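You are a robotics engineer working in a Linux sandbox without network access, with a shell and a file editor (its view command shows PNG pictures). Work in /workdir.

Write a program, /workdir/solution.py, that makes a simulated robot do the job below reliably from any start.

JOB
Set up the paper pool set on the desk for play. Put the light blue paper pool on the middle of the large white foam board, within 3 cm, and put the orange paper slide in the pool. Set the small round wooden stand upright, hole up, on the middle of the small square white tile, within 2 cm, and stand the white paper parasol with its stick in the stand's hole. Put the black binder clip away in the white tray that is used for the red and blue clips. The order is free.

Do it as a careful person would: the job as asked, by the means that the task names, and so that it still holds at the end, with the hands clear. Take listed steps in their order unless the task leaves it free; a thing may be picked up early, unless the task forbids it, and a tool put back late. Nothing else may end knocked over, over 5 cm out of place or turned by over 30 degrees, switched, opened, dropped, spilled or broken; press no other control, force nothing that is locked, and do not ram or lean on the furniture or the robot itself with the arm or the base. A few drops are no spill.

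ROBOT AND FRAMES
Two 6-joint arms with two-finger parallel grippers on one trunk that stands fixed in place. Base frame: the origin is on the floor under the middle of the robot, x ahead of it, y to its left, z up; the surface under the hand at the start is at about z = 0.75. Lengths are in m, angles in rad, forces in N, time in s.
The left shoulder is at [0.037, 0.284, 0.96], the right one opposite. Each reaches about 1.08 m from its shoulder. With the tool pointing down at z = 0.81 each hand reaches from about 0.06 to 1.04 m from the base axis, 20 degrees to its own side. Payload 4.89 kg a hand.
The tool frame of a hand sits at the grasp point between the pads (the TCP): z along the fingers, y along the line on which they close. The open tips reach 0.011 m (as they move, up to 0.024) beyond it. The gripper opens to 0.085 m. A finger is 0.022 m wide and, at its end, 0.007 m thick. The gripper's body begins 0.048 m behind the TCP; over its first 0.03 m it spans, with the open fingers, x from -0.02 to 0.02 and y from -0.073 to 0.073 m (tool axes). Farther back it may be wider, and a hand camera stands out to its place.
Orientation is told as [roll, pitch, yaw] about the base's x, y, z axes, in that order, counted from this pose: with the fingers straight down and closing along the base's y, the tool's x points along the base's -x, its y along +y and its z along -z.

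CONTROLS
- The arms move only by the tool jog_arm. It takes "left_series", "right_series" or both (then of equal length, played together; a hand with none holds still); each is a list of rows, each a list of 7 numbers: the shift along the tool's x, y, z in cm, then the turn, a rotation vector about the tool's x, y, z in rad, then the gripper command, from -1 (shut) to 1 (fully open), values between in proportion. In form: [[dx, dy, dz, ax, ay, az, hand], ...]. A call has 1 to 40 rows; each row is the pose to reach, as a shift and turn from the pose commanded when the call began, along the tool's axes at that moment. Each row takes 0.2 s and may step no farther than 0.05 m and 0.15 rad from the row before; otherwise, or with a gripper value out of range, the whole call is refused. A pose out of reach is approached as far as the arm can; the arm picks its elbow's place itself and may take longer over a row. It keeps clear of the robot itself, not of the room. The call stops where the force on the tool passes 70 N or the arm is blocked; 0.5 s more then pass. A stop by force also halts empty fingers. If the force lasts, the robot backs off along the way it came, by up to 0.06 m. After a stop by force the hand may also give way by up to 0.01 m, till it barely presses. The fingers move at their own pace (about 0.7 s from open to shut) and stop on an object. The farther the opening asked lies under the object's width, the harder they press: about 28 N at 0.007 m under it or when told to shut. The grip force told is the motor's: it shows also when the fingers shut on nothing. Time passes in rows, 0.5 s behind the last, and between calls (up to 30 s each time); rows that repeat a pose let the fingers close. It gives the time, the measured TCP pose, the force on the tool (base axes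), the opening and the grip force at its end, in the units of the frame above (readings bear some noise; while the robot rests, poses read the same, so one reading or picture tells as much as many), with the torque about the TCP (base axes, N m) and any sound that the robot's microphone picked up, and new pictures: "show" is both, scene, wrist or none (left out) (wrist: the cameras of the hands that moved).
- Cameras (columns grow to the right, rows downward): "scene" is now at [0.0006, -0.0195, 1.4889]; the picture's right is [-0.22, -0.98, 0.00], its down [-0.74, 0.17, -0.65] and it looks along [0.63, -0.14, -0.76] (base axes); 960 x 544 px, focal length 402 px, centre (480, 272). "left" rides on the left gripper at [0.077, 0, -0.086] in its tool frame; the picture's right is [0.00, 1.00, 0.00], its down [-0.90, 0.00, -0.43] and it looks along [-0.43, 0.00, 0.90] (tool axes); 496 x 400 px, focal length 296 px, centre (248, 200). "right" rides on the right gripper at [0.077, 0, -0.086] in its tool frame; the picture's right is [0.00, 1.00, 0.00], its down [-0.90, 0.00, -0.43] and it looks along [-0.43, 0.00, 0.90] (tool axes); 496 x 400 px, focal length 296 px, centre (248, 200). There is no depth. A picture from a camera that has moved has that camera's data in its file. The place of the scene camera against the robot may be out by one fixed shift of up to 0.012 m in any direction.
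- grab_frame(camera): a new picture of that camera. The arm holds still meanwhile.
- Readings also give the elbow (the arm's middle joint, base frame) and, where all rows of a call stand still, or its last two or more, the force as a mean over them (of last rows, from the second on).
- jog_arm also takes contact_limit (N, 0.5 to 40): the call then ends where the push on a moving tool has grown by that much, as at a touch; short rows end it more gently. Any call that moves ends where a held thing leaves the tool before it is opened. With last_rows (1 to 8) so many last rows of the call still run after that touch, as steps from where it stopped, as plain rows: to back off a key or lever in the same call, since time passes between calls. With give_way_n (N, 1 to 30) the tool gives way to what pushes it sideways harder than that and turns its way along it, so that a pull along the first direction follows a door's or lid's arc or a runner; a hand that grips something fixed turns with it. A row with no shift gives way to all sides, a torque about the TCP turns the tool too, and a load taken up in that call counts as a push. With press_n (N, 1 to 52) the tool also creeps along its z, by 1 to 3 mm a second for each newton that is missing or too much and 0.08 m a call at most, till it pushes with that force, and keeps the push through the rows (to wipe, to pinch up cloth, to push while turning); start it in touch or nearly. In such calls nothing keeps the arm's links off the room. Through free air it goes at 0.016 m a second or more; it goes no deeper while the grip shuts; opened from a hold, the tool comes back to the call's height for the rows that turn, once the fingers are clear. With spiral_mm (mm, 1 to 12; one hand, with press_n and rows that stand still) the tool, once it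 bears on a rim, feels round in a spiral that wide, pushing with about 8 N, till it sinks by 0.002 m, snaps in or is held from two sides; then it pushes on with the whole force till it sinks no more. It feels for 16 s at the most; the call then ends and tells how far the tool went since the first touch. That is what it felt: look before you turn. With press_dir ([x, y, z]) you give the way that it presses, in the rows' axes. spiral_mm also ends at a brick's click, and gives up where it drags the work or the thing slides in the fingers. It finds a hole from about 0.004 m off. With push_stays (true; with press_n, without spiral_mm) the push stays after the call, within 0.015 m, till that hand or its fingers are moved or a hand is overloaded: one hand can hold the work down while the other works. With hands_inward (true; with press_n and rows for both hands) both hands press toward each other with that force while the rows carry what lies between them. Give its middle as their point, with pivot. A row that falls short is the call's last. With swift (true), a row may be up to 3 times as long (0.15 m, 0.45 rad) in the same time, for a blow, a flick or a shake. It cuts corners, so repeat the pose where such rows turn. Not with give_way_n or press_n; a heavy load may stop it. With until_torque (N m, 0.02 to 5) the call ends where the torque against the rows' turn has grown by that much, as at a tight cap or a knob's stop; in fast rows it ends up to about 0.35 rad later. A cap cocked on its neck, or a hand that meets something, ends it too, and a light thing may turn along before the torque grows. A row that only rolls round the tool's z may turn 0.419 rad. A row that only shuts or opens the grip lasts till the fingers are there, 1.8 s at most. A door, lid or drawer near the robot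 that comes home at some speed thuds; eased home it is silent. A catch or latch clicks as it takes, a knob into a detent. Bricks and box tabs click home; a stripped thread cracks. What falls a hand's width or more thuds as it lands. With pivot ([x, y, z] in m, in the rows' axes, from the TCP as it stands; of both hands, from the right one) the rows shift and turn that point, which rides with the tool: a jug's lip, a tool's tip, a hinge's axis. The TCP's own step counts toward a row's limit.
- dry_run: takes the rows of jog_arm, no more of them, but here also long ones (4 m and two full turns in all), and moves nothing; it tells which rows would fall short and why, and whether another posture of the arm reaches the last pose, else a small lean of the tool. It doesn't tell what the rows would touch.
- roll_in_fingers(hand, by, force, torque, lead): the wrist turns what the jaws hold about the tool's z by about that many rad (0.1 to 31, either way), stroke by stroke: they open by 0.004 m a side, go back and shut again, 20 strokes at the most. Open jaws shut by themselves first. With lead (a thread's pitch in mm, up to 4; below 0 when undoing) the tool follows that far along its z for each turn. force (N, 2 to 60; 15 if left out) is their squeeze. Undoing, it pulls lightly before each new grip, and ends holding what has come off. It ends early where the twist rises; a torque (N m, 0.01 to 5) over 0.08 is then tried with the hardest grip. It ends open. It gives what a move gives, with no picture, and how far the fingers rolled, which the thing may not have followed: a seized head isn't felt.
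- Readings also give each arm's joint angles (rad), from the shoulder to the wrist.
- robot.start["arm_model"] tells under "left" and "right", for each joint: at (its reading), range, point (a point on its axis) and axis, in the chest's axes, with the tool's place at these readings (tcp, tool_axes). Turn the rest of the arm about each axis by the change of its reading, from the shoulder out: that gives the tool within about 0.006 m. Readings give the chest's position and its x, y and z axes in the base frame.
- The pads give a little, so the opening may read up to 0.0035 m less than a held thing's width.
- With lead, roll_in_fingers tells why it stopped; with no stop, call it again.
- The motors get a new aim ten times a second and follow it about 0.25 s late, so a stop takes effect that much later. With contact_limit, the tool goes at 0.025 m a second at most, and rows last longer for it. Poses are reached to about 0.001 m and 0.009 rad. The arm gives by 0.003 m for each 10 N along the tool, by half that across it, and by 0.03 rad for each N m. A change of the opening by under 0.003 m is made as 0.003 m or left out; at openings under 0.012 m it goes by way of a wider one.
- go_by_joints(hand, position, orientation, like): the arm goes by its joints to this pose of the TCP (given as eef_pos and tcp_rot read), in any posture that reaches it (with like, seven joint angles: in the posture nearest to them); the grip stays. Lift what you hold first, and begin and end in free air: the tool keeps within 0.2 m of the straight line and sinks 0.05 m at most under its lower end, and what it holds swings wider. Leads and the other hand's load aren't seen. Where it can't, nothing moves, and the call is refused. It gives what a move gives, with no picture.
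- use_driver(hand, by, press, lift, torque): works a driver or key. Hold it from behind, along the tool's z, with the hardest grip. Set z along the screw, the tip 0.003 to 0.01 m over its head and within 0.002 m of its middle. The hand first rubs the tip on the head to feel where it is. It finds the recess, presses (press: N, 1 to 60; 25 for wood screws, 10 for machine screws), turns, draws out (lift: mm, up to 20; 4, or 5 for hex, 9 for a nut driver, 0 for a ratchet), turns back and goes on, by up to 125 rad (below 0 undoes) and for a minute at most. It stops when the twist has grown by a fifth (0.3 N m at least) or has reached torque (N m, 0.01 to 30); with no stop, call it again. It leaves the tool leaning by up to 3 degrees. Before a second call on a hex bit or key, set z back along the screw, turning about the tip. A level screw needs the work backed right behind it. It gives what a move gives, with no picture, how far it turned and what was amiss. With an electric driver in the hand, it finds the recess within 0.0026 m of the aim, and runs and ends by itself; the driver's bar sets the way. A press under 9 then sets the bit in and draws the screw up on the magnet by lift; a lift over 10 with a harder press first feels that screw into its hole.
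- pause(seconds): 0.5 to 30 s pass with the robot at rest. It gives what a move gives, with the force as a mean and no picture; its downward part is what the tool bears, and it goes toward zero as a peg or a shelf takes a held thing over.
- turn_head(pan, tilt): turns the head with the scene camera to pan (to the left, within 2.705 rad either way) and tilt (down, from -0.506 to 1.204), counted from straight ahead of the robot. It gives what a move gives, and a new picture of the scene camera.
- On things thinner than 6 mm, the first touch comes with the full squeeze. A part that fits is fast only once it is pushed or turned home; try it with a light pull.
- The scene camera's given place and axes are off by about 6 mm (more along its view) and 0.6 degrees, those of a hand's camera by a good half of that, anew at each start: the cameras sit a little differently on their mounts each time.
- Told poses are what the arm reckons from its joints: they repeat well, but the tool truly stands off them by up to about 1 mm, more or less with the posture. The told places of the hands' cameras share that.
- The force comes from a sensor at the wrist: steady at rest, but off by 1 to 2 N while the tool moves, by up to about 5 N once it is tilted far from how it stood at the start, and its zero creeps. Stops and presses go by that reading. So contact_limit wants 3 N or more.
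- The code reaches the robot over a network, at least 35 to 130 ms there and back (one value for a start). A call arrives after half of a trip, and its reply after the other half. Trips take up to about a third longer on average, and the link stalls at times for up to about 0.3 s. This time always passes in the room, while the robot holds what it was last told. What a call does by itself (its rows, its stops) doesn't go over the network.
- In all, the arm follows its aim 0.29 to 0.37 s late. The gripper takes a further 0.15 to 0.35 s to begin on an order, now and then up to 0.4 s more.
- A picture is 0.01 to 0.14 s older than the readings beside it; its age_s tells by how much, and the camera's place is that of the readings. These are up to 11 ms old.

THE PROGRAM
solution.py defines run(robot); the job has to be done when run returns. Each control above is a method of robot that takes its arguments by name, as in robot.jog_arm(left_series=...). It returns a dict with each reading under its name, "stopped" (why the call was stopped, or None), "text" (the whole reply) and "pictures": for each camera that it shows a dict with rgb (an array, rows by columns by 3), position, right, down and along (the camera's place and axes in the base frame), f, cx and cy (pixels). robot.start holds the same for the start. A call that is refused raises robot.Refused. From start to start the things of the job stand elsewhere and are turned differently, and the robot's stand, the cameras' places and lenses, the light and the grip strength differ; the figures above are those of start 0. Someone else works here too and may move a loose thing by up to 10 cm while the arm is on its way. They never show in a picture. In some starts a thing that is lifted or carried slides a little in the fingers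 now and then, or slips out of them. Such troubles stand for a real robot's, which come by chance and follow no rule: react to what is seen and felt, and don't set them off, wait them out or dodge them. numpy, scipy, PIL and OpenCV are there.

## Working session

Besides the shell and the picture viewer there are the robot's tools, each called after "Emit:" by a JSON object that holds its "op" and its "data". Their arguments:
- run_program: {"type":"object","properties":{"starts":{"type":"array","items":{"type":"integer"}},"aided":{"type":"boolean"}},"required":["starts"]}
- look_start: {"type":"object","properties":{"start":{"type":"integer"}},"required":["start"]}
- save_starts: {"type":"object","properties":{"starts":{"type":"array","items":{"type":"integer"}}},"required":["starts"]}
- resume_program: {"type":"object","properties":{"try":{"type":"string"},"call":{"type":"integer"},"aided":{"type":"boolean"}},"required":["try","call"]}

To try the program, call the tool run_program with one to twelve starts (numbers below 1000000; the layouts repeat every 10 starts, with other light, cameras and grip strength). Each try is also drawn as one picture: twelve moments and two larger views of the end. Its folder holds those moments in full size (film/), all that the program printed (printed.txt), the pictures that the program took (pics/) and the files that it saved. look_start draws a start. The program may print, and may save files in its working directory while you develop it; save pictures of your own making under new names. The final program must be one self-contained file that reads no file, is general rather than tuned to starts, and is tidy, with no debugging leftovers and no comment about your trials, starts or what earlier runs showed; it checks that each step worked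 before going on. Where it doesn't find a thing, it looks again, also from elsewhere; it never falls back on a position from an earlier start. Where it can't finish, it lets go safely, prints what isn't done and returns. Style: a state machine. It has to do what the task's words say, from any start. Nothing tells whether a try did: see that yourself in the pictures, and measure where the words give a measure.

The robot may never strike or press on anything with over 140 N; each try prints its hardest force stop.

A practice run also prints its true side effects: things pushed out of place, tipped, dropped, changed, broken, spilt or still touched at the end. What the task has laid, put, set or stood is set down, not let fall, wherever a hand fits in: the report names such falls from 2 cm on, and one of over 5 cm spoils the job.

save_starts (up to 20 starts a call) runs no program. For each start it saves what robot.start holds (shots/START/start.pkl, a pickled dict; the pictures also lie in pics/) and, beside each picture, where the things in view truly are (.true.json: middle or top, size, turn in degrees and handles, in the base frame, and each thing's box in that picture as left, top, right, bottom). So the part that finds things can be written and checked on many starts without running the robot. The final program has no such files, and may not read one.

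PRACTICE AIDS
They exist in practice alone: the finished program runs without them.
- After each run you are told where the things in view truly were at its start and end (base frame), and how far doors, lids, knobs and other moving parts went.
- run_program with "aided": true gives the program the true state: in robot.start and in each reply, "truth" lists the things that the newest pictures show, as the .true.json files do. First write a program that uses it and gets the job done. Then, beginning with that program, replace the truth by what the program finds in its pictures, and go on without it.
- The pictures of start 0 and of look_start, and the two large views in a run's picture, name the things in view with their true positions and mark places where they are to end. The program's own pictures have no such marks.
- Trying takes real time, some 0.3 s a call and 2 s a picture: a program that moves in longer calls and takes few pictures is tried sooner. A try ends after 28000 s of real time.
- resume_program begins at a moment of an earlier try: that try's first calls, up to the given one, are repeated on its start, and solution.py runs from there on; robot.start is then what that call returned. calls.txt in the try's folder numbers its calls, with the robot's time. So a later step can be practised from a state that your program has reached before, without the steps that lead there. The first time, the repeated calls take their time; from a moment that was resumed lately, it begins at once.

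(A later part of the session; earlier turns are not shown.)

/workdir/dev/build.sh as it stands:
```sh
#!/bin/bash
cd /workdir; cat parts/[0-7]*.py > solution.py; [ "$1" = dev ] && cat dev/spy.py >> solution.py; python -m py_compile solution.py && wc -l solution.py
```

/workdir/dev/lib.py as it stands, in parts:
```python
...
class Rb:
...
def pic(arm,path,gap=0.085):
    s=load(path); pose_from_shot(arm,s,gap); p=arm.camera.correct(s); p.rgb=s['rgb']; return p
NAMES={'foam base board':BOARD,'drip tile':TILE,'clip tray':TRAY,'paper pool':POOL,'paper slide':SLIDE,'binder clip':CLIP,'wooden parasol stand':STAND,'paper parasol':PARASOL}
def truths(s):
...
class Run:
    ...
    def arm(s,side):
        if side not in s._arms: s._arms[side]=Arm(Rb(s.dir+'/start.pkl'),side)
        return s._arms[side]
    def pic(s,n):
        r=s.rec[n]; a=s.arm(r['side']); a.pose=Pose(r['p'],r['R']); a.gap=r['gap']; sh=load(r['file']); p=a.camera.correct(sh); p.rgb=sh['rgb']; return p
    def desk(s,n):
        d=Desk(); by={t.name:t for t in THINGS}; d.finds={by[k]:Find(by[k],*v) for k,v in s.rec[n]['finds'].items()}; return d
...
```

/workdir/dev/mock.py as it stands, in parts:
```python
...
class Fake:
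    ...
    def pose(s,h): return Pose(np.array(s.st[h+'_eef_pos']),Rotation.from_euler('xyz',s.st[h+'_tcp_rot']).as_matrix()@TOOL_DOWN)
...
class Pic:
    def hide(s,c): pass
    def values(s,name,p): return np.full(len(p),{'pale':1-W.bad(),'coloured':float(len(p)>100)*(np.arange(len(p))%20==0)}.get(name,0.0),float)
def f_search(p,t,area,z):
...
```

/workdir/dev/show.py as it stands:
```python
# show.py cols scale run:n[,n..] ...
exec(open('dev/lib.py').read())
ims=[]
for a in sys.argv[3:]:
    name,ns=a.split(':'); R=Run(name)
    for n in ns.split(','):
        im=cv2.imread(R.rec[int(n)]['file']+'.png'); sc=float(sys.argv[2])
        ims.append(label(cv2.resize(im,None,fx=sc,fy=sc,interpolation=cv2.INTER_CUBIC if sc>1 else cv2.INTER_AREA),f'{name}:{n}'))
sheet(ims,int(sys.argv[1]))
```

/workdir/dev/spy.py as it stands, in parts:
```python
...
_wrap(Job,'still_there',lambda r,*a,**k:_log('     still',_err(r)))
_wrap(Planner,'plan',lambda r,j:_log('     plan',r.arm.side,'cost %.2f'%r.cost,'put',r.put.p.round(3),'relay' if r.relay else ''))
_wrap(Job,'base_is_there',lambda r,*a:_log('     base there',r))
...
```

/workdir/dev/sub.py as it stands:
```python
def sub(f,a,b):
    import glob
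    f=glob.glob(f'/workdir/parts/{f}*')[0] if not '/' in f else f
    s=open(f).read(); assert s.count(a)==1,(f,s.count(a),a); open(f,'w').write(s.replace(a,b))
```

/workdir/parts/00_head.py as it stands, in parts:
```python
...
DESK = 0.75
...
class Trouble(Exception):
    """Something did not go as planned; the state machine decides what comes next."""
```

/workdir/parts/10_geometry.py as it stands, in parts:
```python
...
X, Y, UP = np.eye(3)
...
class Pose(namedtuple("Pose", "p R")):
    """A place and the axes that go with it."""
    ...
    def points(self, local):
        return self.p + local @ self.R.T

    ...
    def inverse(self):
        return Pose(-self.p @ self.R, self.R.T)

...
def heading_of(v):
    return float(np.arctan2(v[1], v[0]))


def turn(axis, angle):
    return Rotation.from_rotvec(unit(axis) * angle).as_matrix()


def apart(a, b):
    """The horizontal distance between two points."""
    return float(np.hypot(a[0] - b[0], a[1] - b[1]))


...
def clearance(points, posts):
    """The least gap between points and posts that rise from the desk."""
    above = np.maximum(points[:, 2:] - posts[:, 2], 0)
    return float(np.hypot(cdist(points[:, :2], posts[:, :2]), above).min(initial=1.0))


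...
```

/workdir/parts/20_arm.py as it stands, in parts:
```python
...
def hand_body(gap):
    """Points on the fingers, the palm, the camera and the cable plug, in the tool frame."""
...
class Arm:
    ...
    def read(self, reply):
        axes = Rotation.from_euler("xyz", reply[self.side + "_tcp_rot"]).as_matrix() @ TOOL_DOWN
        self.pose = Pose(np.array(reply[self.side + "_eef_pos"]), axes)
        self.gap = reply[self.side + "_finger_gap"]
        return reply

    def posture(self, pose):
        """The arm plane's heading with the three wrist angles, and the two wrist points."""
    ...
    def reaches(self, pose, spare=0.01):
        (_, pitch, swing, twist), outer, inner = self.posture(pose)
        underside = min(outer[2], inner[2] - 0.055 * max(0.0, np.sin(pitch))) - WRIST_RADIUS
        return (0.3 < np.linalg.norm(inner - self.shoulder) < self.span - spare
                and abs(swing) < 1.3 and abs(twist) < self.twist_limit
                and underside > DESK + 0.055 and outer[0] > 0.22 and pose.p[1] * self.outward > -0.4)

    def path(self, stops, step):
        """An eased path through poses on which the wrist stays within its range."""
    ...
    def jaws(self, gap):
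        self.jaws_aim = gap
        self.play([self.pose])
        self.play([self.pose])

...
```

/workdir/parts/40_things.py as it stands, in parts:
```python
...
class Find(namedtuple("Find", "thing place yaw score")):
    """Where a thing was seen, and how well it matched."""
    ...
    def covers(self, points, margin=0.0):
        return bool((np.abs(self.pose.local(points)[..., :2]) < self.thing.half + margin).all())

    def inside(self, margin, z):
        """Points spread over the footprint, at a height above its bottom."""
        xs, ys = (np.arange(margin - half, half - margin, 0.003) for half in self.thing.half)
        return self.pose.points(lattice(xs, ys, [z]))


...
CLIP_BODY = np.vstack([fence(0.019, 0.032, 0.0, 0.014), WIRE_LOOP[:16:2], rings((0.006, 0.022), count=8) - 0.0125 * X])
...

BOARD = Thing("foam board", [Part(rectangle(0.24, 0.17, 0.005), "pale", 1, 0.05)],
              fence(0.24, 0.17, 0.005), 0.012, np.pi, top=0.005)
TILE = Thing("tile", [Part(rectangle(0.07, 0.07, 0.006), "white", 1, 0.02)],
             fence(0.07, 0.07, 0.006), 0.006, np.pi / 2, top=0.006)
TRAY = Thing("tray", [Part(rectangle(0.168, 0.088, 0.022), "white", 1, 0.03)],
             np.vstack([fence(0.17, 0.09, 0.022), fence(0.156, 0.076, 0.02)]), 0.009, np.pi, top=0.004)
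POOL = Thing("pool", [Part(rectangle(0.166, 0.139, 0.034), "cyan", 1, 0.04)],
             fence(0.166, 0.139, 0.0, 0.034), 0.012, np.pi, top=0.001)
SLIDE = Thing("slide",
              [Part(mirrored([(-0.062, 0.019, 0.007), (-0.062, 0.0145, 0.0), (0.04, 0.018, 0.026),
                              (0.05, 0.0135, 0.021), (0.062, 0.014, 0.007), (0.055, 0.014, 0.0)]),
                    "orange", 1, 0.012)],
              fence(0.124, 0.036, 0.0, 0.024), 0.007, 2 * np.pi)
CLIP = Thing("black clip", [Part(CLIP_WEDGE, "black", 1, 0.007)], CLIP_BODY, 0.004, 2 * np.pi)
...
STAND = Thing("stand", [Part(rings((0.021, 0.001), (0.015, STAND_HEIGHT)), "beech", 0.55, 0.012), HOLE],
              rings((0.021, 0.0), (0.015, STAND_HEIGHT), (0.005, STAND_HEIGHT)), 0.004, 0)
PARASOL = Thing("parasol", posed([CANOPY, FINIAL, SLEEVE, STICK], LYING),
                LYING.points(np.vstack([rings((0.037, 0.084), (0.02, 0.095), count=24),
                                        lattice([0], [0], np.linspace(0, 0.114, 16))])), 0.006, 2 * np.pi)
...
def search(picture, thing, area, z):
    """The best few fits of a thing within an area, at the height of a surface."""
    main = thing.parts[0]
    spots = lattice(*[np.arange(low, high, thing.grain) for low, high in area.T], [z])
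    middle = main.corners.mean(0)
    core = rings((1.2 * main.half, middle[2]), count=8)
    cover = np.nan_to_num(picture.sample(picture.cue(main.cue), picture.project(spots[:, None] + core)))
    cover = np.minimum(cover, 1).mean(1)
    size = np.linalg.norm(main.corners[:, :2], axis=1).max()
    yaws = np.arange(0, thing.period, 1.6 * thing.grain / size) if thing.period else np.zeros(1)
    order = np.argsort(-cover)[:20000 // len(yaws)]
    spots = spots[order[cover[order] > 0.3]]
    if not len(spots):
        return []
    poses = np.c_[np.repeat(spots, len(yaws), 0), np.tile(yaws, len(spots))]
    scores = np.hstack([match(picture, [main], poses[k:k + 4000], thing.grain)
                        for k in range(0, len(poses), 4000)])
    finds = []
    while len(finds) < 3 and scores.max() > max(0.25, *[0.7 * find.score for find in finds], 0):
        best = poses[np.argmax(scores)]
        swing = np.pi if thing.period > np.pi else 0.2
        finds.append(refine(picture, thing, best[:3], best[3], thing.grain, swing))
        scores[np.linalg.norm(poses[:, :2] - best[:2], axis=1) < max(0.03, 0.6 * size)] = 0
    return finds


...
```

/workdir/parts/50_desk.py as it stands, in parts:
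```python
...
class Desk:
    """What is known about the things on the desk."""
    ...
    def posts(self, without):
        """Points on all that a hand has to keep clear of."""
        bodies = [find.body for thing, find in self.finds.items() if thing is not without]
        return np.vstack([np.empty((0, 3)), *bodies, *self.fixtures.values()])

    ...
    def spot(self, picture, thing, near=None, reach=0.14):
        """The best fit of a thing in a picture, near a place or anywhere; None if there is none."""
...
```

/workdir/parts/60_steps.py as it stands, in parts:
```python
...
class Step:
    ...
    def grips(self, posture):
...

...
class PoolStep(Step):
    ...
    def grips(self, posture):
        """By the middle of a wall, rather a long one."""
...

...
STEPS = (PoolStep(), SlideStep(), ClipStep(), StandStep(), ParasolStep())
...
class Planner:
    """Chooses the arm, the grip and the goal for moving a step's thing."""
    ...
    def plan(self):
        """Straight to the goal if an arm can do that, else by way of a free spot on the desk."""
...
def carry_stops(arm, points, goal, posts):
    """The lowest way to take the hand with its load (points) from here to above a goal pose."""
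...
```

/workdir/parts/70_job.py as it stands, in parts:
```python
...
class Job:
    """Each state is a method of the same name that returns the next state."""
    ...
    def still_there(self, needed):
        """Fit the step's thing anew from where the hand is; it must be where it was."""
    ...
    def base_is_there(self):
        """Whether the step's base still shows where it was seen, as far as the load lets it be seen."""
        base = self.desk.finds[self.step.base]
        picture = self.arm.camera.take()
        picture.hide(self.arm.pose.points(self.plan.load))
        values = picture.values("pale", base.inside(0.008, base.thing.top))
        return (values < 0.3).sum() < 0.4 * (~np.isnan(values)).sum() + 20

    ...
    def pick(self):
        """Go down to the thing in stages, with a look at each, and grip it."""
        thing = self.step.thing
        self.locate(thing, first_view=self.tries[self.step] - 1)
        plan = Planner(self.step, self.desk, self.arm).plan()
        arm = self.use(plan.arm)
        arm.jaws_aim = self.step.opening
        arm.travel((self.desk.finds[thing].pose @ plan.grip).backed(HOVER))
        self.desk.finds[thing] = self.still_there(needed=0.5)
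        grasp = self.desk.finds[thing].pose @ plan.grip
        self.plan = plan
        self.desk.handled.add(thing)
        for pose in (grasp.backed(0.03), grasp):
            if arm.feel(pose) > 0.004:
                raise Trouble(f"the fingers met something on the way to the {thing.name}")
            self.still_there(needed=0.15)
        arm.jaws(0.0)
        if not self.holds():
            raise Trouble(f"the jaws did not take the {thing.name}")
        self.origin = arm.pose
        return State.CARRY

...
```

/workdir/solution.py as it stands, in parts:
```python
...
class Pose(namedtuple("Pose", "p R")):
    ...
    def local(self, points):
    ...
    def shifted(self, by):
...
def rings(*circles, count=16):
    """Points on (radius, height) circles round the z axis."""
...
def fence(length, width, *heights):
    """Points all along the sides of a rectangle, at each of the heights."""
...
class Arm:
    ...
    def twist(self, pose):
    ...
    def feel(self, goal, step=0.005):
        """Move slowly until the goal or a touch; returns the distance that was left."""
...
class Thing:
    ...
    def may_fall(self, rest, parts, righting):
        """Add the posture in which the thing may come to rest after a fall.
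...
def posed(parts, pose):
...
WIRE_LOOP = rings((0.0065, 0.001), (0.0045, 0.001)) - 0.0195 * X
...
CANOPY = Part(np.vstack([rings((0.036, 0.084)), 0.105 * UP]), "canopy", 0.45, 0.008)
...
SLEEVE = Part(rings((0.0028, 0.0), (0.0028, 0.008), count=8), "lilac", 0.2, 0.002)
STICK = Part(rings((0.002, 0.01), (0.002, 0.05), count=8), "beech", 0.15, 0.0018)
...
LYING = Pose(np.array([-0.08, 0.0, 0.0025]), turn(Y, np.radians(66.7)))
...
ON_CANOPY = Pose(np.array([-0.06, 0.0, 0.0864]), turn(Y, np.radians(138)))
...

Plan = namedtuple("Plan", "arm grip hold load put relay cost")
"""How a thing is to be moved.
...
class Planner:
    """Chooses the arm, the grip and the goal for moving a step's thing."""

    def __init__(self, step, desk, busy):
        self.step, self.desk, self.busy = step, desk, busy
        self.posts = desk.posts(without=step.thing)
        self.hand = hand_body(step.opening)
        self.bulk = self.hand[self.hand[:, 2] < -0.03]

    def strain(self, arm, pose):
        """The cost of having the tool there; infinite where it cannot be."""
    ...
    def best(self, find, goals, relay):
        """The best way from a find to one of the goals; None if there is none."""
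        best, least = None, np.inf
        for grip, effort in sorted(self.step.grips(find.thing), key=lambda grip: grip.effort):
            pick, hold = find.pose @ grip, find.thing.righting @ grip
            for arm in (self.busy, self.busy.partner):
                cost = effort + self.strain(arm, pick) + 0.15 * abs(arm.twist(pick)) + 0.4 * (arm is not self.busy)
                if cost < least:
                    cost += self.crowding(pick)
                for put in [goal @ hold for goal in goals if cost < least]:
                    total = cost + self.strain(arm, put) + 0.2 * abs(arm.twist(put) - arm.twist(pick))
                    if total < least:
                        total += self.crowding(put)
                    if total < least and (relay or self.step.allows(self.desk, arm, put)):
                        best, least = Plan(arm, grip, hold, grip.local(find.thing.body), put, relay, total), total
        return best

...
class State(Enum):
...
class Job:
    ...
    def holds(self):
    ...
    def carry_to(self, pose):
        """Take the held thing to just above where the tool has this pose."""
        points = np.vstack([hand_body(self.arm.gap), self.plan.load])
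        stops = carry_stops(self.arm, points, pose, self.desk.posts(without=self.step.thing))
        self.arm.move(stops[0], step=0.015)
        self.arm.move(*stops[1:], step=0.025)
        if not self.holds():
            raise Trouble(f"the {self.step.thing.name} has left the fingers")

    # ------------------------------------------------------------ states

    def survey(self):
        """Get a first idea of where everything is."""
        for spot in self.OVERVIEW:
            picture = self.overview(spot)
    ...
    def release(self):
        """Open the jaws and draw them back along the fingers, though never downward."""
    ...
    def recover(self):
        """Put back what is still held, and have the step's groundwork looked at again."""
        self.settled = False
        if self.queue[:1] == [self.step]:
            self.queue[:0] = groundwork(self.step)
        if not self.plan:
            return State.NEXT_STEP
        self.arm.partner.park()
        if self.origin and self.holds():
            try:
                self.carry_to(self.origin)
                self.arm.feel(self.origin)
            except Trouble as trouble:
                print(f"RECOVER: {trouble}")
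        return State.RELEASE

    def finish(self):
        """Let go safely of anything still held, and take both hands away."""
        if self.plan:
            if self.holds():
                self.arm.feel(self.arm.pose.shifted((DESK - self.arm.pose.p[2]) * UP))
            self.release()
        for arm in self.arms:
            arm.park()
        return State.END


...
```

View /workdir/view/a.png

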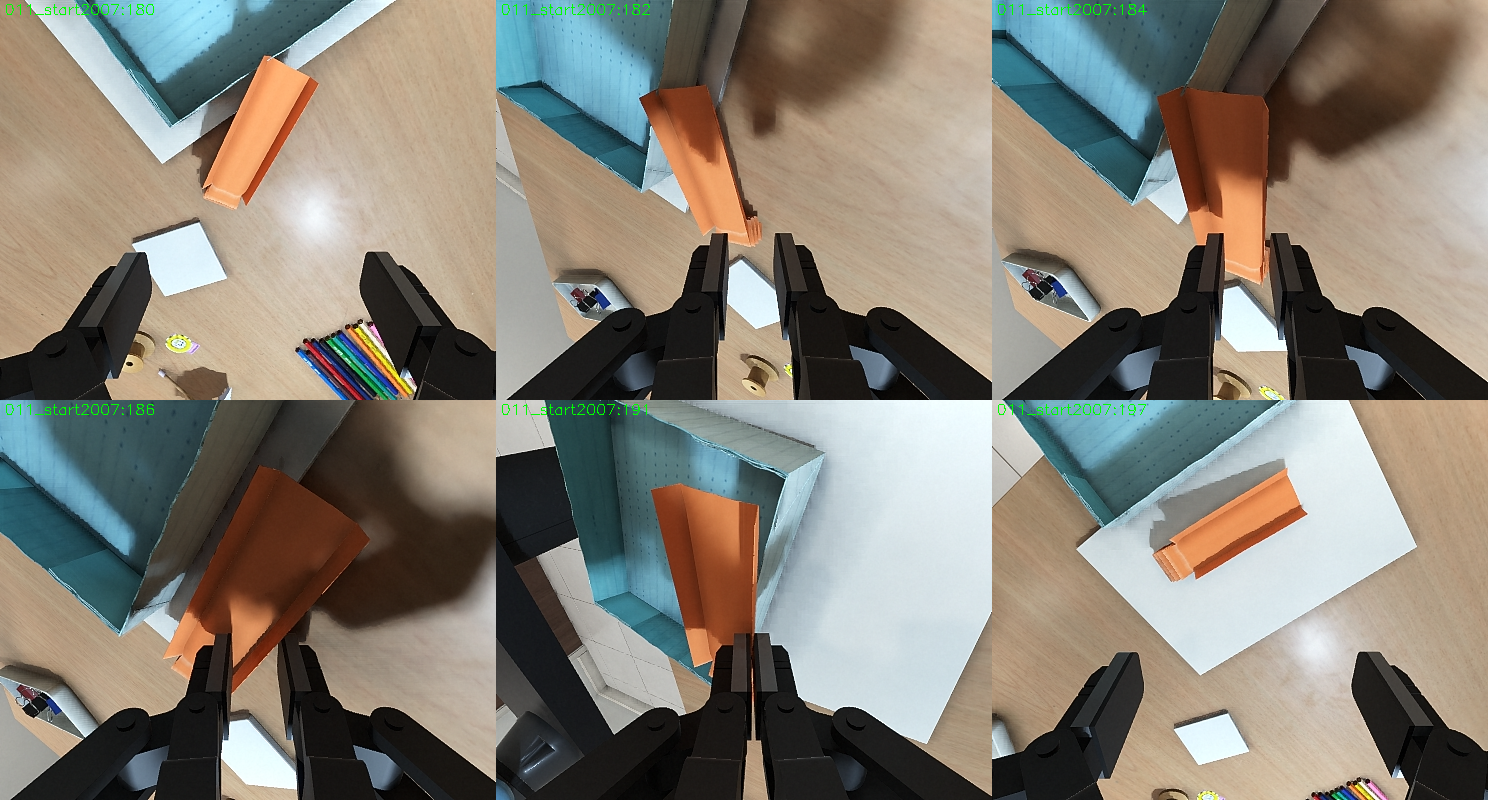

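```bash
cd /workdir; cat > dev/t8.py <<'E'
import re,glob,collections,sys
S=collections.defaultdict(list)
for f in sorted(sum([glob.glob('runs/%s*/log.txt'%a) for a in sys.argv[1:]],[])):
    k=0
    for l in open(f):
        if ' plan ' in l: k=0
        m=re.search(r'still ([a-z ]+?)(\*FALLEN)? (\d\.\d\d)',l)
        if m: S[m.group(1)+(m.group(2) or ''),k].append((float(m.group(3)),f[5:18])); k+=1
for k in sorted(S): v=sorted(S[k]); print(k,len(v),'med %.2f'%v[len(v)//2][0],' '.join('%.2f:%s'%(a,b.replace('_start',':').strip('/l')) for a,b in v[:4]))
E
python dev/t8.py 007 008 009 011
cat > dev/t9.py <<'E'
exec(open('dev/lib.py').read())
import re
out=collections=None; rows={}
for d in sorted(glob.glob('runs/00[789]*')+glob.glob('runs/011*')):
    R=Run(d[5:]); n=None; th=None
    for l in open(R.dir+'/log.txt'):
        m=re.search(r'pic (\d+)_',l)
        if m: n=int(m.group(1))
        m=re.search(r'CARRY (.*)',l)
        if m: th=m.group(1).strip()
        if 'base there' in l:
            st=[s for s in STEPS if s.thing.name==th][0]; D=R.desk(n); p=R.pic(n); b=D.finds[st.base]; r=R.rec[n]
            # load: thing at goal orientation under the hand
            if th=='slide':
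                g=min(st.grips(SLIDE),key=lambda g:np.linalg.norm((Pose(r['p'],r['R'])@g.pose.inverse()).R[2]-UP)); p.hide((Pose(r['p'],r['R'])@g.pose.inverse()).points(SLIDE.body))
                s=''
                for c in('pale','cyan'):
                    v=p.values(c,b.inside(0.008,b.thing.top)); s+=' %s %.2f'%(c,(v<0.3).sum()/max(1,(~np.isnan(v)).sum()))
                print(d[5:],n,s)
E
python dev/t9.py | awk '{printf "%s:%s %s/%s  ",substr($1,10),$2,$4,$6}'
```

```text
('black clip', 0) 35 med 0.84 0.44:009:2004 0.56:011:2001 0.70:007:204 0.70:009:2000
('black clip', 1) 35 med 0.80 0.56:009:2001 0.56:009:2004 0.66:011:2001 0.67:009:2000
('black clip', 2) 33 med 0.72 0.49:007:204 0.52:009:2001 0.60:008:1010 0.60:009:2002
('black clip*FALLEN', 0) 2 med 0.58 0.33:011:2001 0.58:011:2007
('black clip*FALLEN', 1) 2 med 0.58 0.36:011:2001 0.58:011:2007
('black clip*FALLEN', 2) 2 med 0.43 0.42:011:2001 0.43:011:2007
('parasol', 0) 36 med 0.74 0.30:007:308 0.48:009:2002 0.63:007:101 0.64:008:1006
('parasol', 1) 35 med 0.75 0.42:007:308 0.61:007:101 0.66:009:2004 0.67:009:2000
('parasol', 2) 35 med 0.72 0.57:007:308 0.58:007:101 0.60:008:1009 0.61:008:1021
('parasol*FALLEN', 0) 2 med 0.74 0.49:011:2007 0.74:011:2003
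('parasol*FALLEN', 1) 2 med 0.89 0.49:011:2007 0.89:011:2003
('parasol*FALLEN', 2) 2 med 0.84 0.42:011:2007 0.84:011:2003
('pool', 0) 32 med 0.92 0.85:007:204 0.85:008:1006 0.85:009:2004 0.85:011:2004
('pool', 1) 30 med 0.92 0.87:011:2003 0.88:009:2000 0.90:008:1010 0.90:008:1048
('pool', 2) 30 med 0.92 0.92:007:101 0.92:007:204 0.92:007:308 0.92:007:308
('slide', 0) 36 med 0.96 0.55:011:2007 0.77:011:2004 0.80:009:2004 0.82:009:2008
('slide', 1) 36 med 0.96 0.41:011:2007 0.67:007:204 0.67:009:2001 0.74:009:2008
('slide', 2) 36 med 0.90 0.44:011:2007 0.52:007:308 0.53:009:2001 0.68:009:2004
('stand', 0) 37 med 0.90 0.58:007:308 0.65:009:2008 0.67:011:2001 0.68:011:2008
('stand', 1) 36 med 0.85 0.53:007:308 0.54:008:1010 0.54:011:2008 0.57:011:2002
('stand', 2) 36 med 0.79 0.52:008:1010 0.53:007:308 0.53:008:1048 0.53:011:2008
101:46 0.00/0.00  204:46 0.01/0.01  308:65 0.00/0.00  1002:63 0.01/0.00  1003:46 0.01/0.00  1005:46 0.01/0.00  1006:46 0.01/0.00  1007:46 0.01/0.01  1009:46 0.01/0.00  1010:54 0.01/0.01  1021:46 0.01/0.01  1034:59 0.00/0.00  1048:59 0.00/0.00  2000:65 0.00/0.00  2001:65 0.01/0.01  2002:65 0.00/0.00  2004:65 0.02/0.00  2007:65 0.00/0.00  2008:65 0.00/0.00  2001:71 0.01/0.01  2002:71 0.03/0.11  2003:71 0.00/0.00  2007:191 0.00/0.86  2008:94 0.00/0.00  
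```

```bash
cd /workdir; cat > dev/t10.py <<'E'
exec(open('dev/lib.py').read())
import re
from multiprocessing import Pool as MP
NM={'tray':('clip tray',TRAY),'tile':('drip tile',TILE),'foam board':('foam base board',BOARD),'pool':('paper pool',POOL)}
def one(d):
    R=Run(d); out=[]; n=None
    for l in open(R.dir+'/log.txt'):
        m=re.search(r'pic (\d+)_',l)
        if m: n=int(m.group(1))
        m=re.search(r'spot  (tray|tile|foam board|pool) (\S+) .* err (\S+) (\S+)',l)
        if m and n>12:
            nm,T=NM[m.group(1)]; D=R.desk(n); 
            if T not in D.finds or (len(sys.argv)>1 and T.name not in sys.argv[1:]): continue
            t0=time.time(); f=D.spot(R.pic(n),T,D.finds[T].place); c=[t['centre'] for t in R.rec[n]['truth'] if t['name']==nm and 'centre' in t]
            if c: out.append((T.name,d,n,float(m.group(2)),np.hypot(float(m.group(3)),float(m.group(4))),f.score if f else 0,1000*apart(f.place,c[0]) if f else -1,time.time()-t0))
    return out
ds=[d.split('/')[1] for d in sorted(glob.glob('runs/00[789]*')+glob.glob('runs/011*'))]
with MP(2) as P: A=sum(P.map(one,ds),[])
for k in NM:
    a=[x for x in A if x[0]==k]
    if a: print(k,len(a),'time %.2f'%np.mean([x[7] for x in a]),'median err %.1f'%np.median([x[6] for x in a]),'| worst',' '.join('%s:%d %.2f/%.0f>%.2f/%.0f'%(x[1].replace('_start',':'),*x[2:7]) for x in a if x[4]>7 or x[6]>7 or x[6]<0))
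E
time python dev/t10.py
```

```text
tray 103 time 0.21 median err 1.6 | worst 011:2007:94 0.73/24>0.73/25
tile 125 time 0.16 median err 2.4 | worst 
foam board 77 time 0.17 median err 1.8 | worst 
pool 228 time 0.10 median err 2.1 | worst 011:2004:29 0.41/23>0.90/5 011:2004:31 0.37/31>0.91/7
real	0m42.684s
user	1m14.621s
sys	0m2.426s
```

```bash
cd /workdir; cat > dev/t8.py <<'E'
import re,glob,collections,sys,numpy as np
S=collections.defaultdict(list)
for f in sorted(sum([glob.glob('runs/%s*/log.txt'%a) for a in sys.argv[1:]],[])):
    k=0
    for l in open(f):
        if ' plan ' in l: k=0
        m=re.search(r'still ([a-z ]+?)(\*FALLEN)? (\d\.\d\d) \((\S+) (\S+) \S+ +(\S+)',l)
        if m:
            p=np.array([float(m.group(4)),float(m.group(5))]); y=float(m.group(6))
            if k==0: p0,y0=p,y
            if k==2: S[m.group(1)+(m.group(2) or '')].append((1000*np.linalg.norm(p-p0),abs(y-y0),float(m.group(3)),f[5:18]))
            k+=1
for k in sorted(S): v=sorted(S[k])[::-1]; print(k,len(v),'med %.1f'%v[len(v)//2][0],' '.join('%.1f/%.0f/%.2f:%s'%(a,b,c,d.replace('_start',':').strip('/l')) for a,b,c,d in v[:5]))
E
python dev/t8.py 007 008 009 011; grep -E "still|jaws|FALLEN|DROP" runs/011_start2001/log.txt | awk '$1>170 && $1<330' | cut -c1-110
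```

```text
black clip 33 med 1.0 6.4/14/0.61:009:2004 2.8/2/0.52:009:2001 2.8/1/0.72:008:1021 2.2/3/0.60:009:2002 2.2/2/0.49:007:204
black clip*FALLEN 2 med 1.0 2.2/5/0.42:011:2001 1.0/12/0.43:011:2007
parasol 35 med 1.0 2.8/0/0.82:011:2004 2.8/0/0.82:009:2004 2.2/1/0.80:011:2004 2.2/0/0.76:008:1010 2.0/3/0.58:007:101
parasol*FALLEN 2 med 1.0 2.2/0/0.42:011:2007 1.0/3/0.84:011:2003
pool 30 med 1.0 4.5/1/0.92:008:1010 3.0/1/0.92:008:1021 2.2/1/0.92:011:2007 2.2/1/0.92:008:1048 1.4/1/0.92:007:308
slide 36 med 1.4 11.7/12/0.44:011:2007 4.5/4/0.87:011:2002 3.0/3/0.97:011:2003 2.2/1/0.89:009:2007 2.2/1/0.52:007:308
stand 36 med 1.0 2.0/0/0.76:011:2007 1.4/0/0.86:009:2000 1.4/0/0.83:007:204 1.4/0/0.90:008:1005 1.0/0/0.93:009:2004
 175.2      still black clip 0.79 (0.751 0.108 0.750)   50 err 0 -1 yawerr 0
 177.9      still black clip 0.66 (0.751 0.108 0.750)   51 err -0 -1 yawerr 1
 180.5      still black clip 0.68 (0.750 0.108 0.750)   47 err -1 -1 yawerr -3
 192.9   DROP black clip at 0.58 [ 0.562 -0.17   0.809]
 216.9      spot  black clip*FALLEN 0.45 (0.351 -0.449 0.750)  116 err -68 -29
 228.0      spot  black clip*FALLEN 0.53 (0.553 -0.160 0.750)  253 err -3 2
 233.7      still black clip*FALLEN 0.33 (0.558 -0.156 0.750)  249 err 2 6
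 236.7      still black clip*FALLEN 0.36 (0.557 -0.155 0.750)  246 err 1 7
 239.5      still black clip*FALLEN 0.42 (0.557 -0.154 0.750)  254 err 1 8
 242.4   TROUBLE pick the jaws did not take the black clip
 266.7      spot  black clip*FALLEN 0.47 (0.354 -0.450 0.750)  116 err -65 -30
 288.5      still stand 0.94 (0.730 -0.307 0.750)    0 err 0 -1
 291.6      still stand 0.86 (0.730 -0.307 0.750)    0 err 0 -1
 294.3      still stand 0.78 (0.730 -0.306 0.750)    0 err -0 0
 303.2   DROP stand at 0.66 [ 0.688 -0.219  0.808]
```

```bash
cd /workdir; awk '$1>236 && $1<275' runs/011_start2001/log.txt | cut -c1-130;  grep -E "clip" runs/011_start2001/log.txt | awk '$1>275' | cut -c1-110; python dev/show.py 3 1 011_start2001:103,107,109,113 011_start2003:$(grep -B1 "parasol\*FALLEN" runs/011_start2003/log.txt | grep pic | sed -n '1p;4p' | sed 's/.*pic 0*\([0-9]*\)_.*/\1/' | paste -sd,)
```

```text
 236.7       jog#111 left 10 [0.5578, -0.1559, 0.8284] gap 0.0445 0.0 F [-0.5, 0.2, 0.5]  
 236.7      feel left 0.8
 236.7    pic 112_left
 236.7      still black clip*FALLEN 0.36 (0.557 -0.155 0.750)  246 err 1 7
 239.5       jog#113 left 9 [0.5585, -0.1559, 0.7975] gap 0.0445 0.1 F [0.3, 0.3, 0.5]  
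 239.5      feel left 0.4
 239.5    pic 114_left
 239.5      still black clip*FALLEN 0.42 (0.557 -0.154 0.750)  254 err 1 8
 241.4       jog#115 left 1 [0.559, -0.1562, 0.7993] gap 0.003 30.3 F [0.8, 0.1, 3.1]  
 242.4       jog#116 left 1 [0.559, -0.1562, 0.7994] gap 0.003 30.4 F [0.9, 0.2, 3.1]  
 242.4   TROUBLE pick the jaws did not take the black clip
 242.4 RECOVER black clip
 242.4 RELEASE black clip
 244.0       jog#117 left 1 [0.5582, -0.1558, 0.7973] gap 0.0441 0.0 F [-0.4, 0.2, 0.4]  
 245.0       jog#118 left 1 [0.5582, -0.1559, 0.7973] gap 0.0441 0.0 F [-0.1, 0.1, 0.3]  
 247.0 INSPECT black clip
 256.0    pic 122_right
 256.0      spot  tray 0.92 (0.419 -0.365 0.750)   92 err 2 -0
 256.0      spot black clip none
 266.7    pic 125_left
 266.7      spot  tray 0.82 (0.419 -0.364 0.750)   91 err 2 1
 266.7      spot  black clip*FALLEN 0.47 (0.354 -0.450 0.750)  116 err -65 -30
 272.2    pic 127_left
 272.2      spot  tray 0.82 (0.419 -0.363 0.750)   91 err 2 2
 272.2      spot black clip none
 272.2 INSPECT stand
 521.5 INSPECT black clip
 525.4      spot black clip none
 536.2      spot  black clip*FALLEN 0.45 (0.355 -0.450 0.750)  475 err -64 -30
 541.6      spot black clip none
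 541.6 PICK black clip
 544.9      spot  black clip 0.70 (0.576 -0.156 0.750)  352 err 1 2 yawerr -2
 550.5      still black clip 0.56 (0.574 -0.157 0.750)  351 err -1 1 yawerr -3
 553.3      still black clip 0.74 (0.575 -0.157 0.750)  356 err -0 1 yawerr 2
 556.0      still black clip 0.65 (0.574 -0.157 0.750)  356 err -1 1 yawerr 2
 559.5 CARRY black clip
 566.6 SET_DOWN black clip
 569.9 RELEASE black clip
 574.3 INSPECT black clip
 584.5      spot  black clip 0.84 (0.415 -0.380 0.754)  268 err 0 -1 yawerr -3
 601.7 INSPECT black clip
 605.6      spot  black clip 0.81 (0.415 -0.380 0.754)  629 err 0 -1 yawerr -2Traceback (most recent call last):
  File "/workdir/dev/show.py", line 7, in <module>
    im=cv2.imread(R.rec[int(n)]['file']+'.png'); sc=float(sys.argv[2])
                  ~~~~~^^^^^^^^
KeyError: 103
```

```bash
cd /workdir; python - <<'E'
exec(open('dev/sub.py').read())
sub('40','while len(finds) < 3 and','while len(finds) < 4 and')
sub('40','< max(0.03, 0.6 * size)] = 0','< 0.02] = 0')
E
time python dev/t10.py; cat dev/ev3.py | head -40
```

```text
tray 103 time 0.22 median err 1.6 | worst 011:2007:94 0.73/24>0.76/3
tile 125 time 0.16 median err 2.4 | worst 008:1005:76 0.40/3>0.40/13 009:2007:180 0.39/3>0.41/8
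foam board 77 time 0.18 median err 1.8 | worst 
pool 228 time 0.11 median err 2.1 | worst 011:2004:29 0.41/23>0.90/5 011:2004:31 0.37/31>0.91/7
exec(open('dev/lib.py').read())
for s in range(20):
    rb=Rb(s); T=truths(s)
    for cam in('left','right'):
        p=Arm(rb,cam).camera.correct(rb.start['pictures'][cam])
        for f in search(p,CLIP,DESK_AREA,DESK):
            if f.score<.4: continue
            ring=f.pose.points(fence(0.04,0.052,0.007))
            b=p.values('black',ring); t=p.sample(p.channels[2],p.project(ring)[None])[0]; l=p.sample(p.channels[0],p.project(ring)[None])[0]
            ok=~np.isnan(b)
            print(s,cam,'GOOD' if apart(f.place,T[CLIP].place)<.02 else 'bad ',f.place[:2].round(2),'%.2f'%f.score,'black %.2f tint %.2f hid %.2f dark %.2f'%((b[ok]>.6).mean(),(np.abs(t[ok])>.1).mean(),1-ok.mean(),(l[ok]<-.8).mean()),'col %.2f'%(len(Desk.coloured(p,f.inside(0.003,0.01)))/len(f.inside(0.003,0.01))))
real	0m43.866s
user	1m18.635s
sys	0m2.379s
```

```bash
cd /workdir; python - <<'E'
exec(open('dev/sub.py').read())
sub('70','''        values = picture.values("pale", base.inside(0.008, base.thing.top))
''','''        values = picture.values(base.thing.parts[0].cue, base.inside(0.008, base.thing.top))
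''')
sub('70','''        self.desk.finds[thing] = self.still_there(needed=0.5)
        grasp = self.desk.finds[thing].pose @ plan.grip
        self.plan = plan
''','''        aimed = self.desk.finds[thing] = self.still_there(needed=0.5)
        grasp = aimed.pose @ plan.grip
        self.plan = plan
''')
sub('70','''            self.still_there(needed=0.15)
        arm.jaws(0.0)
''','''            seen = self.still_there(needed=0.15)
        if apart(seen.place, aimed.place) > 0.006:
            raise Trouble(f"the {thing.name} has shifted under the fingers")
        arm.jaws(0.0)
''')
E
cat > dev/plan2.py <<'E'
exec(open('dev/lib.py').read())
# random layouts of everything loose
from multiprocessing import Pool as MP
RANGE={TRAY:((0.39,0.62),(-0.48,-0.10)),CLIP:((0.62,0.93),(-0.32,0.25)),POOL:((0.76,0.96),(0.10,0.33)),STAND:((0.60,0.84),(-0.40,0.02)),TILE:((0.40,0.82),(-0.34,-0.04))}
JB={s:(Job(Rb(s)),truths(s)) for s in range(10)}
def one(k):
    rng=np.random.default_rng(k); J,T=JB[k%10]; D=J.desk=Desk(); D.finds={t:T[t] for t in (BOARD,SLIDE,PARASOL)}; J.arm=J.arms[0]; out=[]
    for t,(xr,yr) in RANGE.items():
        for _ in range(999):
            g=Find(t,np.array([rng.uniform(*xr),rng.uniform(*yr),DESK]),rng.uniform(0,6.28),1)
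            if clearance(g.body*[1,1,0],D.posts(t))>0.02 and not any(f.covers(g.place) or g.covers(f.place) for f in D.finds.values()): break
        D.finds[t]=g
    tr=D.finds[TRAY].pose
    D.fixtures[TRAY]=np.vstack([(tr@Pose(np.array([x,0,0.004]),turn(UP,np.radians(a)))).points(CLIP_BODY) for x,a in((-0.055,194),(0.025,159))])
    for step in STEPS:
        for again in range(3):
            f=D.finds[step.thing]
            try: P=Planner(step,D,J.arm); pl=P.plan()
            except Trouble as e: out.append('%d FAIL %s %s base %s'%(k,step.thing.name,f.place[:2].round(2),D.finds[step.base].place[:2].round(2))); break
            a=J.arm=pl.arm; pick=f.pose@pl.grip; a.pose=pick
            st=carry_stops(a,np.vstack([hand_body(0.002),pl.load]),pl.put,P.posts)
            bad=sum(not a.reaches(p,0) for p in a.path(st,0.02)); lift=st[0].p[2]-pick.p[2]
            c1,c2=(1000*clearance(p.points(P.hand),P.posts) for p in (pick,pl.put))
            if bad or pl.relay or lift>0.055 or min(c1,c2)<4 or (step.thing is PARASOL and (a.side=='left' or a.posture(pl.put)[1][0]>0.82)):
                out.append('%d %s %s from %s to %s bad %d lift %.3f clr %.0f %.0f %s wrist %s'%(k,step.thing.name,a.side,f.place[:2].round(2),pl.put.p[:2].round(2),bad,lift,c1,c2,'RELAY'*pl.relay,a.posture(pl.put)[1].round(2)))
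            g=pl.put@pl.hold.inverse(); D.finds[step.thing]=Find(step.thing,g.p,heading_of(g.R[:,0]),1)
            if not pl.relay: break
    return out
with MP(2) as P_:
    for o in P_.map(one,range(int(sys.argv[1]))):
        for l in o: print(l)
E
time python dev/plan2.py 200 > /tmp/p2.txt; wc -l /tmp/p2.txt; for t in pool slide "black clip" stand parasol; do echo "== $t $(grep -c " $t " /tmp/p2.txt)"; grep " $t " /tmp/p2.txt | head -14; done
```

```text
11 /tmp/p2.txt
== pool 0
== slide 0
== black clip 11
0 black clip left from [0.91 0.15] to [ 0.53 -0.37] bad 0 lift 0.033 clr 176 4  wrist [ 0.47 -0.36  1.02]
44 black clip right from [ 0.92 -0.23] to [ 0.43 -0.39] bad 0 lift 0.036 clr 1 4  wrist [ 0.49 -0.41  1.02]
60 black clip left from [0.93 0.17] to [0.66 0.  ] bad 0 lift 0.020 clr 212 34 RELAY wrist [0.66 0.   1.02]
111 black clip right from [0.82 0.12] to [ 0.44 -0.41] bad 0 lift 0.032 clr 128 4  wrist [ 0.5  -0.39  1.02]
117 black clip left from [0.79 0.17] to [0.74 0.04] bad 0 lift 0.020 clr 88 41 RELAY wrist [0.74 0.04 1.02]
127 black clip right from [ 0.9  -0.14] to [ 0.74 -0.04] bad 0 lift 0.020 clr 5 45 RELAY wrist [ 0.74 -0.04  1.02]
142 black clip left from [0.92 0.12] to [0.7  0.04] bad 0 lift 0.020 clr 161 38 RELAY wrist [0.65 0.09 1.01]
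168 black clip left from [0.87 0.02] to [0.7  0.04] bad 0 lift 0.020 clr 75 39 RELAY wrist [0.7  0.04 1.02]
176 black clip left from [0.89 0.15] to [0.7 0. ] bad 0 lift 0.020 clr 221 54 RELAY wrist [0.7  0.   1.02]
195 black clip left from [0.71 0.03] to [0.74 0.  ] bad 0 lift 0.020 clr 16 41 RELAY wrist [0.74 0.   1.02]
195 black clip right from [0.74 0.  ] to [ 0.4  -0.45] bad 0 lift 0.032 clr 40 4  wrist [ 0.45 -0.55  0.99]
== stand 0
== parasol 0
real	2m31.894s
user	4m49.947s
sys	0m0.685s
```

```bash
cd /workdir; dev/build.sh; awk 'length>110{print FILENAME": "FNR": "length": "$0}' parts/*.py; python -m pyflakes solution.py 2>&1 | head; python - <<'E'
import re,ast
s=open('/workdir/solution.py').read(); t=ast.parse(s)
names=set()
for n in ast.walk(t):
    if isinstance(n,(ast.FunctionDef,ast.ClassDef)): names.add(n.name)
    if isinstance(n,ast.Attribute) and isinstance(n.ctx,ast.Store): names.add(n.attr)
    if isinstance(n,ast.Name) and isinstance(n.ctx,ast.Store): names.add(n.id)
    if isinstance(n,ast.arg): names.add(n.arg)
print([k for k in sorted(names) if len(re.findall(r'\b'+k+r'\b',s))<2])
E
grep -n "\.cost\|self\.rest\b\|\.arms" solution.py
```

```text
1359 solution.py
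parts/40_things.py: 62: 119: CLIP_BODY = np.vstack([fence(0.019, 0.032, 0.0, 0.014), WIRE_LOOP[:16:2], rings((0.006, 0.022), count=8) - 0.0125 * X])
parts/40_things.py: 101: 113: PARASOL.may_fall(ON_CANOPY @ LYING.inverse(), posed([CANOPY, SLEEVE, STICK], LYING), LYING @ ON_CANOPY.inverse())
parts/60_steps.py: 208: 115:                 cost = effort + self.strain(arm, pick) + 0.15 * abs(arm.twist(pick)) + 0.4 * (arm is not self.busy)
parts/60_steps.py: 216: 114:                         best, least = Plan(arm, grip, hold, grip.local(find.thing.body), put, relay, total), total
parts/65_insert.py: 14: 114:     return min(pairs, default=[], key=lambda pair: abs(pair[1] - pair[0] - 1.4) + abs(np.mean(pair) - direct) / 2)
python3.13: No module named pyflakes
['__matmul__', 'carry', 'next_step', 'recover', 'set_down', 'survey']
186:        self.rest = Pose(np.array([0.45, 0.64 * self.outward, DESK + 0.24]), TOOL_DOWN)
278:        self.travel(self.rest)
1114:        left, right = self.arms = Arm(robot, "left"), Arm(robot, "right")
1150:        for arm in self.arms:
1353:        for arm in self.arms:
```

```bash
cd /workdir; python - <<'E'
exec(open('dev/sub.py').read())
sub('40','''CLIP_BODY = np.vstack([fence(0.019, 0.032, 0.0, 0.014), WIRE_LOOP[:16:2], rings((0.006, 0.022), count=8) - 0.0125 * X])
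''','''UPPER_WIRE = rings((0.006, 0.022), count=8) - 0.0125 * X
CLIP_BODY = np.vstack([fence(0.019, 0.032, 0.0, 0.014), WIRE_LOOP[:16:2], UPPER_WIRE])
''')
sub('40','''PARASOL.may_fall(ON_CANOPY @ LYING.inverse(), posed([CANOPY, SLEEVE, STICK], LYING), LYING @ ON_CANOPY.inverse())
''','''UPTURNED = ON_CANOPY @ LYING.inverse()
PARASOL.may_fall(UPTURNED, posed([CANOPY, SLEEVE, STICK], LYING), UPTURNED.inverse())
''')
sub('60','''Plan = namedtuple("Plan", "arm grip hold load put relay cost")''','''Plan = namedtuple("Plan", "arm grip hold load put relay")''')
sub('60','''            pick, hold = find.pose @ grip, find.thing.righting @ grip
            for arm in (self.busy, self.busy.partner):
                cost = effort + self.strain(arm, pick) + 0.15 * abs(arm.twist(pick)) + 0.4 * (arm is not self.busy)
''','''            pick, hold, load = find.pose @ grip, find.thing.righting @ grip, grip.local(find.thing.body)
            for arm, change in ((self.busy, 0.0), (self.busy.partner, 0.4)):
                cost = effort + change + self.strain(arm, pick) + 0.15 * abs(arm.twist(pick))
''')
sub('60','''Plan(arm, grip, hold, grip.local(find.thing.body), put, relay, total), total''','''Plan(arm, grip, hold, load, put, relay), total''')
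sub('60','''    """Chooses the arm, the grip and the goal for moving a step's thing."""
''','''    """Chooses the arm, the grip and the goal for moving a step's thing; busy is the arm that is out."""
''')
sub('65','''    return min(pairs, default=[], key=lambda pair: abs(pair[1] - pair[0] - 1.4) + abs(np.mean(pair) - direct) / 2)
''','''    return min(pairs, default=[],
               key=lambda pair: abs(pair[1] - pair[0] - 1.4) + abs(np.mean(pair) - direct) / 2)
''')
sub('70','''            raise Trouble(f"the {self.step.thing.name} has left the fingers")
''','''            raise Trouble(f"the {self.step.thing.name} has left the fingers")

    def lower(self):
        """Bring what is still held straight down, till it touches or is as low as it was taken."""
        if self.origin and self.holds():
            self.arm.feel(self.arm.pose.shifted((self.origin.p[2] - self.arm.pose.p[2]) * UP))
''')
sub('70','''                self.carry_to(self.origin)
                self.arm.feel(self.origin)
            except Trouble as trouble:
                print(f"RECOVER: {trouble}")
        return State.RELEASE
''','''                self.carry_to(self.origin)
            except Trouble as trouble:
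                print(f"RECOVER: {trouble}")
        self.lower()
        return State.RELEASE
''')
sub('70','''            if self.holds():
                self.arm.feel(self.arm.pose.shifted((DESK - self.arm.pose.p[2]) * UP))
            self.release()
''','''            self.lower()
            self.release()
''')
sub('/workdir/dev/spy.py',"'cost %.2f'%r.cost,","")
sub('/workdir/dev/plan.py',"pl.cost","0")
E
dev/build.sh; awk 'length>110' solution.py; (python dev/mock.py 20 0.05 > /tmp/m1.txt 2>&1 &  python dev/mock.py 12 0.15 100 > /tmp/m2.txt 2>&1; wait); grep -hE "CRASH|Error|all|holding|REFUSED" /tmp/m1.txt /tmp/m2.txt; cp solution.py old/solution_v2.py
```

```text
1366 solution.py
20 not all
0 still holding
12 not all
0 still holding
```

```bash
cd /workdir; grep CARRY /tmp/m1.txt; sed -i "s/{'pale':1-W.bad(),/{'pale':1-W.bad(),'white':1-W.bad(),'cyan':1-W.bad(),/" dev/mock.py; (python dev/mock.py 20 0.05 > /tmp/m1.txt 2>&1 &  python dev/mock.py 12 0.15 100 > /tmp/m2.txt 2>&1; wait); grep -hE "CRASH|Error|all|holding|REFUSED" /tmp/m1.txt /tmp/m2.txt
cat > dev/t9.py <<'E'
exec(open('dev/lib.py').read())
import re,collections
A=collections.defaultdict(list)
for d in sorted(glob.glob('runs/00[789]*')+glob.glob('runs/011*')):
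    R=Run(d[5:]); n=None; th=None
    for l in open(R.dir+'/log.txt'):
        m=re.search(r'pic (\d+)_',l)
        if m: n=int(m.group(1))
        m=re.search(r'CARRY (.*)',l)
        if m: th=m.group(1).strip()
        if 'base there' in l:
            st=[s for s in STEPS if s.thing.name==th][0]; D=R.desk(n); p=R.pic(n); b=D.finds[st.base]; r=R.rec[n]; H=Pose(r['p'],r['R'])
            g=min(st.grips(st.thing),key=lambda g:np.linalg.norm((H@g.pose.inverse()).R[2]-UP)+apart((H@g.pose.inverse()).p,b.place)); p.hide((H@g.pose.inverse()).points(st.thing.body))
            v=p.values(b.thing.parts[0].cue,b.inside(0.008,b.thing.top)); k=(~np.isnan(v)).sum()
            A[th].append(((v<0.3).sum()/(0.4*k+20),k,d[5:]))
for k,v in A.items(): print(k,len(v),' '.join('%.2f/%d:%s'%(a,b,c.replace('_start',':')) for a,b,c in sorted(v)[::-1][:5]))
E
python dev/t9.py
```

```text
13 CARRY: the left arm did not arrive: stopped
113 CARRY: the pool is no longer where it was seen
28 CARRY: the right arm did not arrive: stopped
118 CARRY: the tile is no longer where it was seen
92 CARRY: the tray is no longer where it was seen
20 all done
0 still holding
7 all done
5 not all
0 still holding
pool 26 0.02/290:007:204 0.00/395:007:101 0.00/394:011:2002 0.00/390:009:2002 0.00/369:008:1005
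slide 24 2.07/1455:011:2007 0.26/1454:011:2002 0.02/1390:008:1010 0.02/1391:011:2001 0.02/1435:008:1021
black clip 21 0.37/699:009:2002 0.37/703:009:2001 0.34/729:011:2008 0.31/712:007:308 0.30/718:008:1048
stand 24 0.19/124:011:2001 0.06/147:009:2001 0.04/137:008:1003 0.03/119:008:1002 0.01/137:008:1021
```

```bash
cd /workdir && wc -l solution.py && cmp solution.py old/solution_v2.py && echo same && tail -5 solution.py && ls
```

```text
1366 solution.py
same
        return State.END


def run(robot):
    Job(robot).run()
__pycache__
dev
old
parts
pics
runs
shots
solution.py
start0
tools_m.py
view
```

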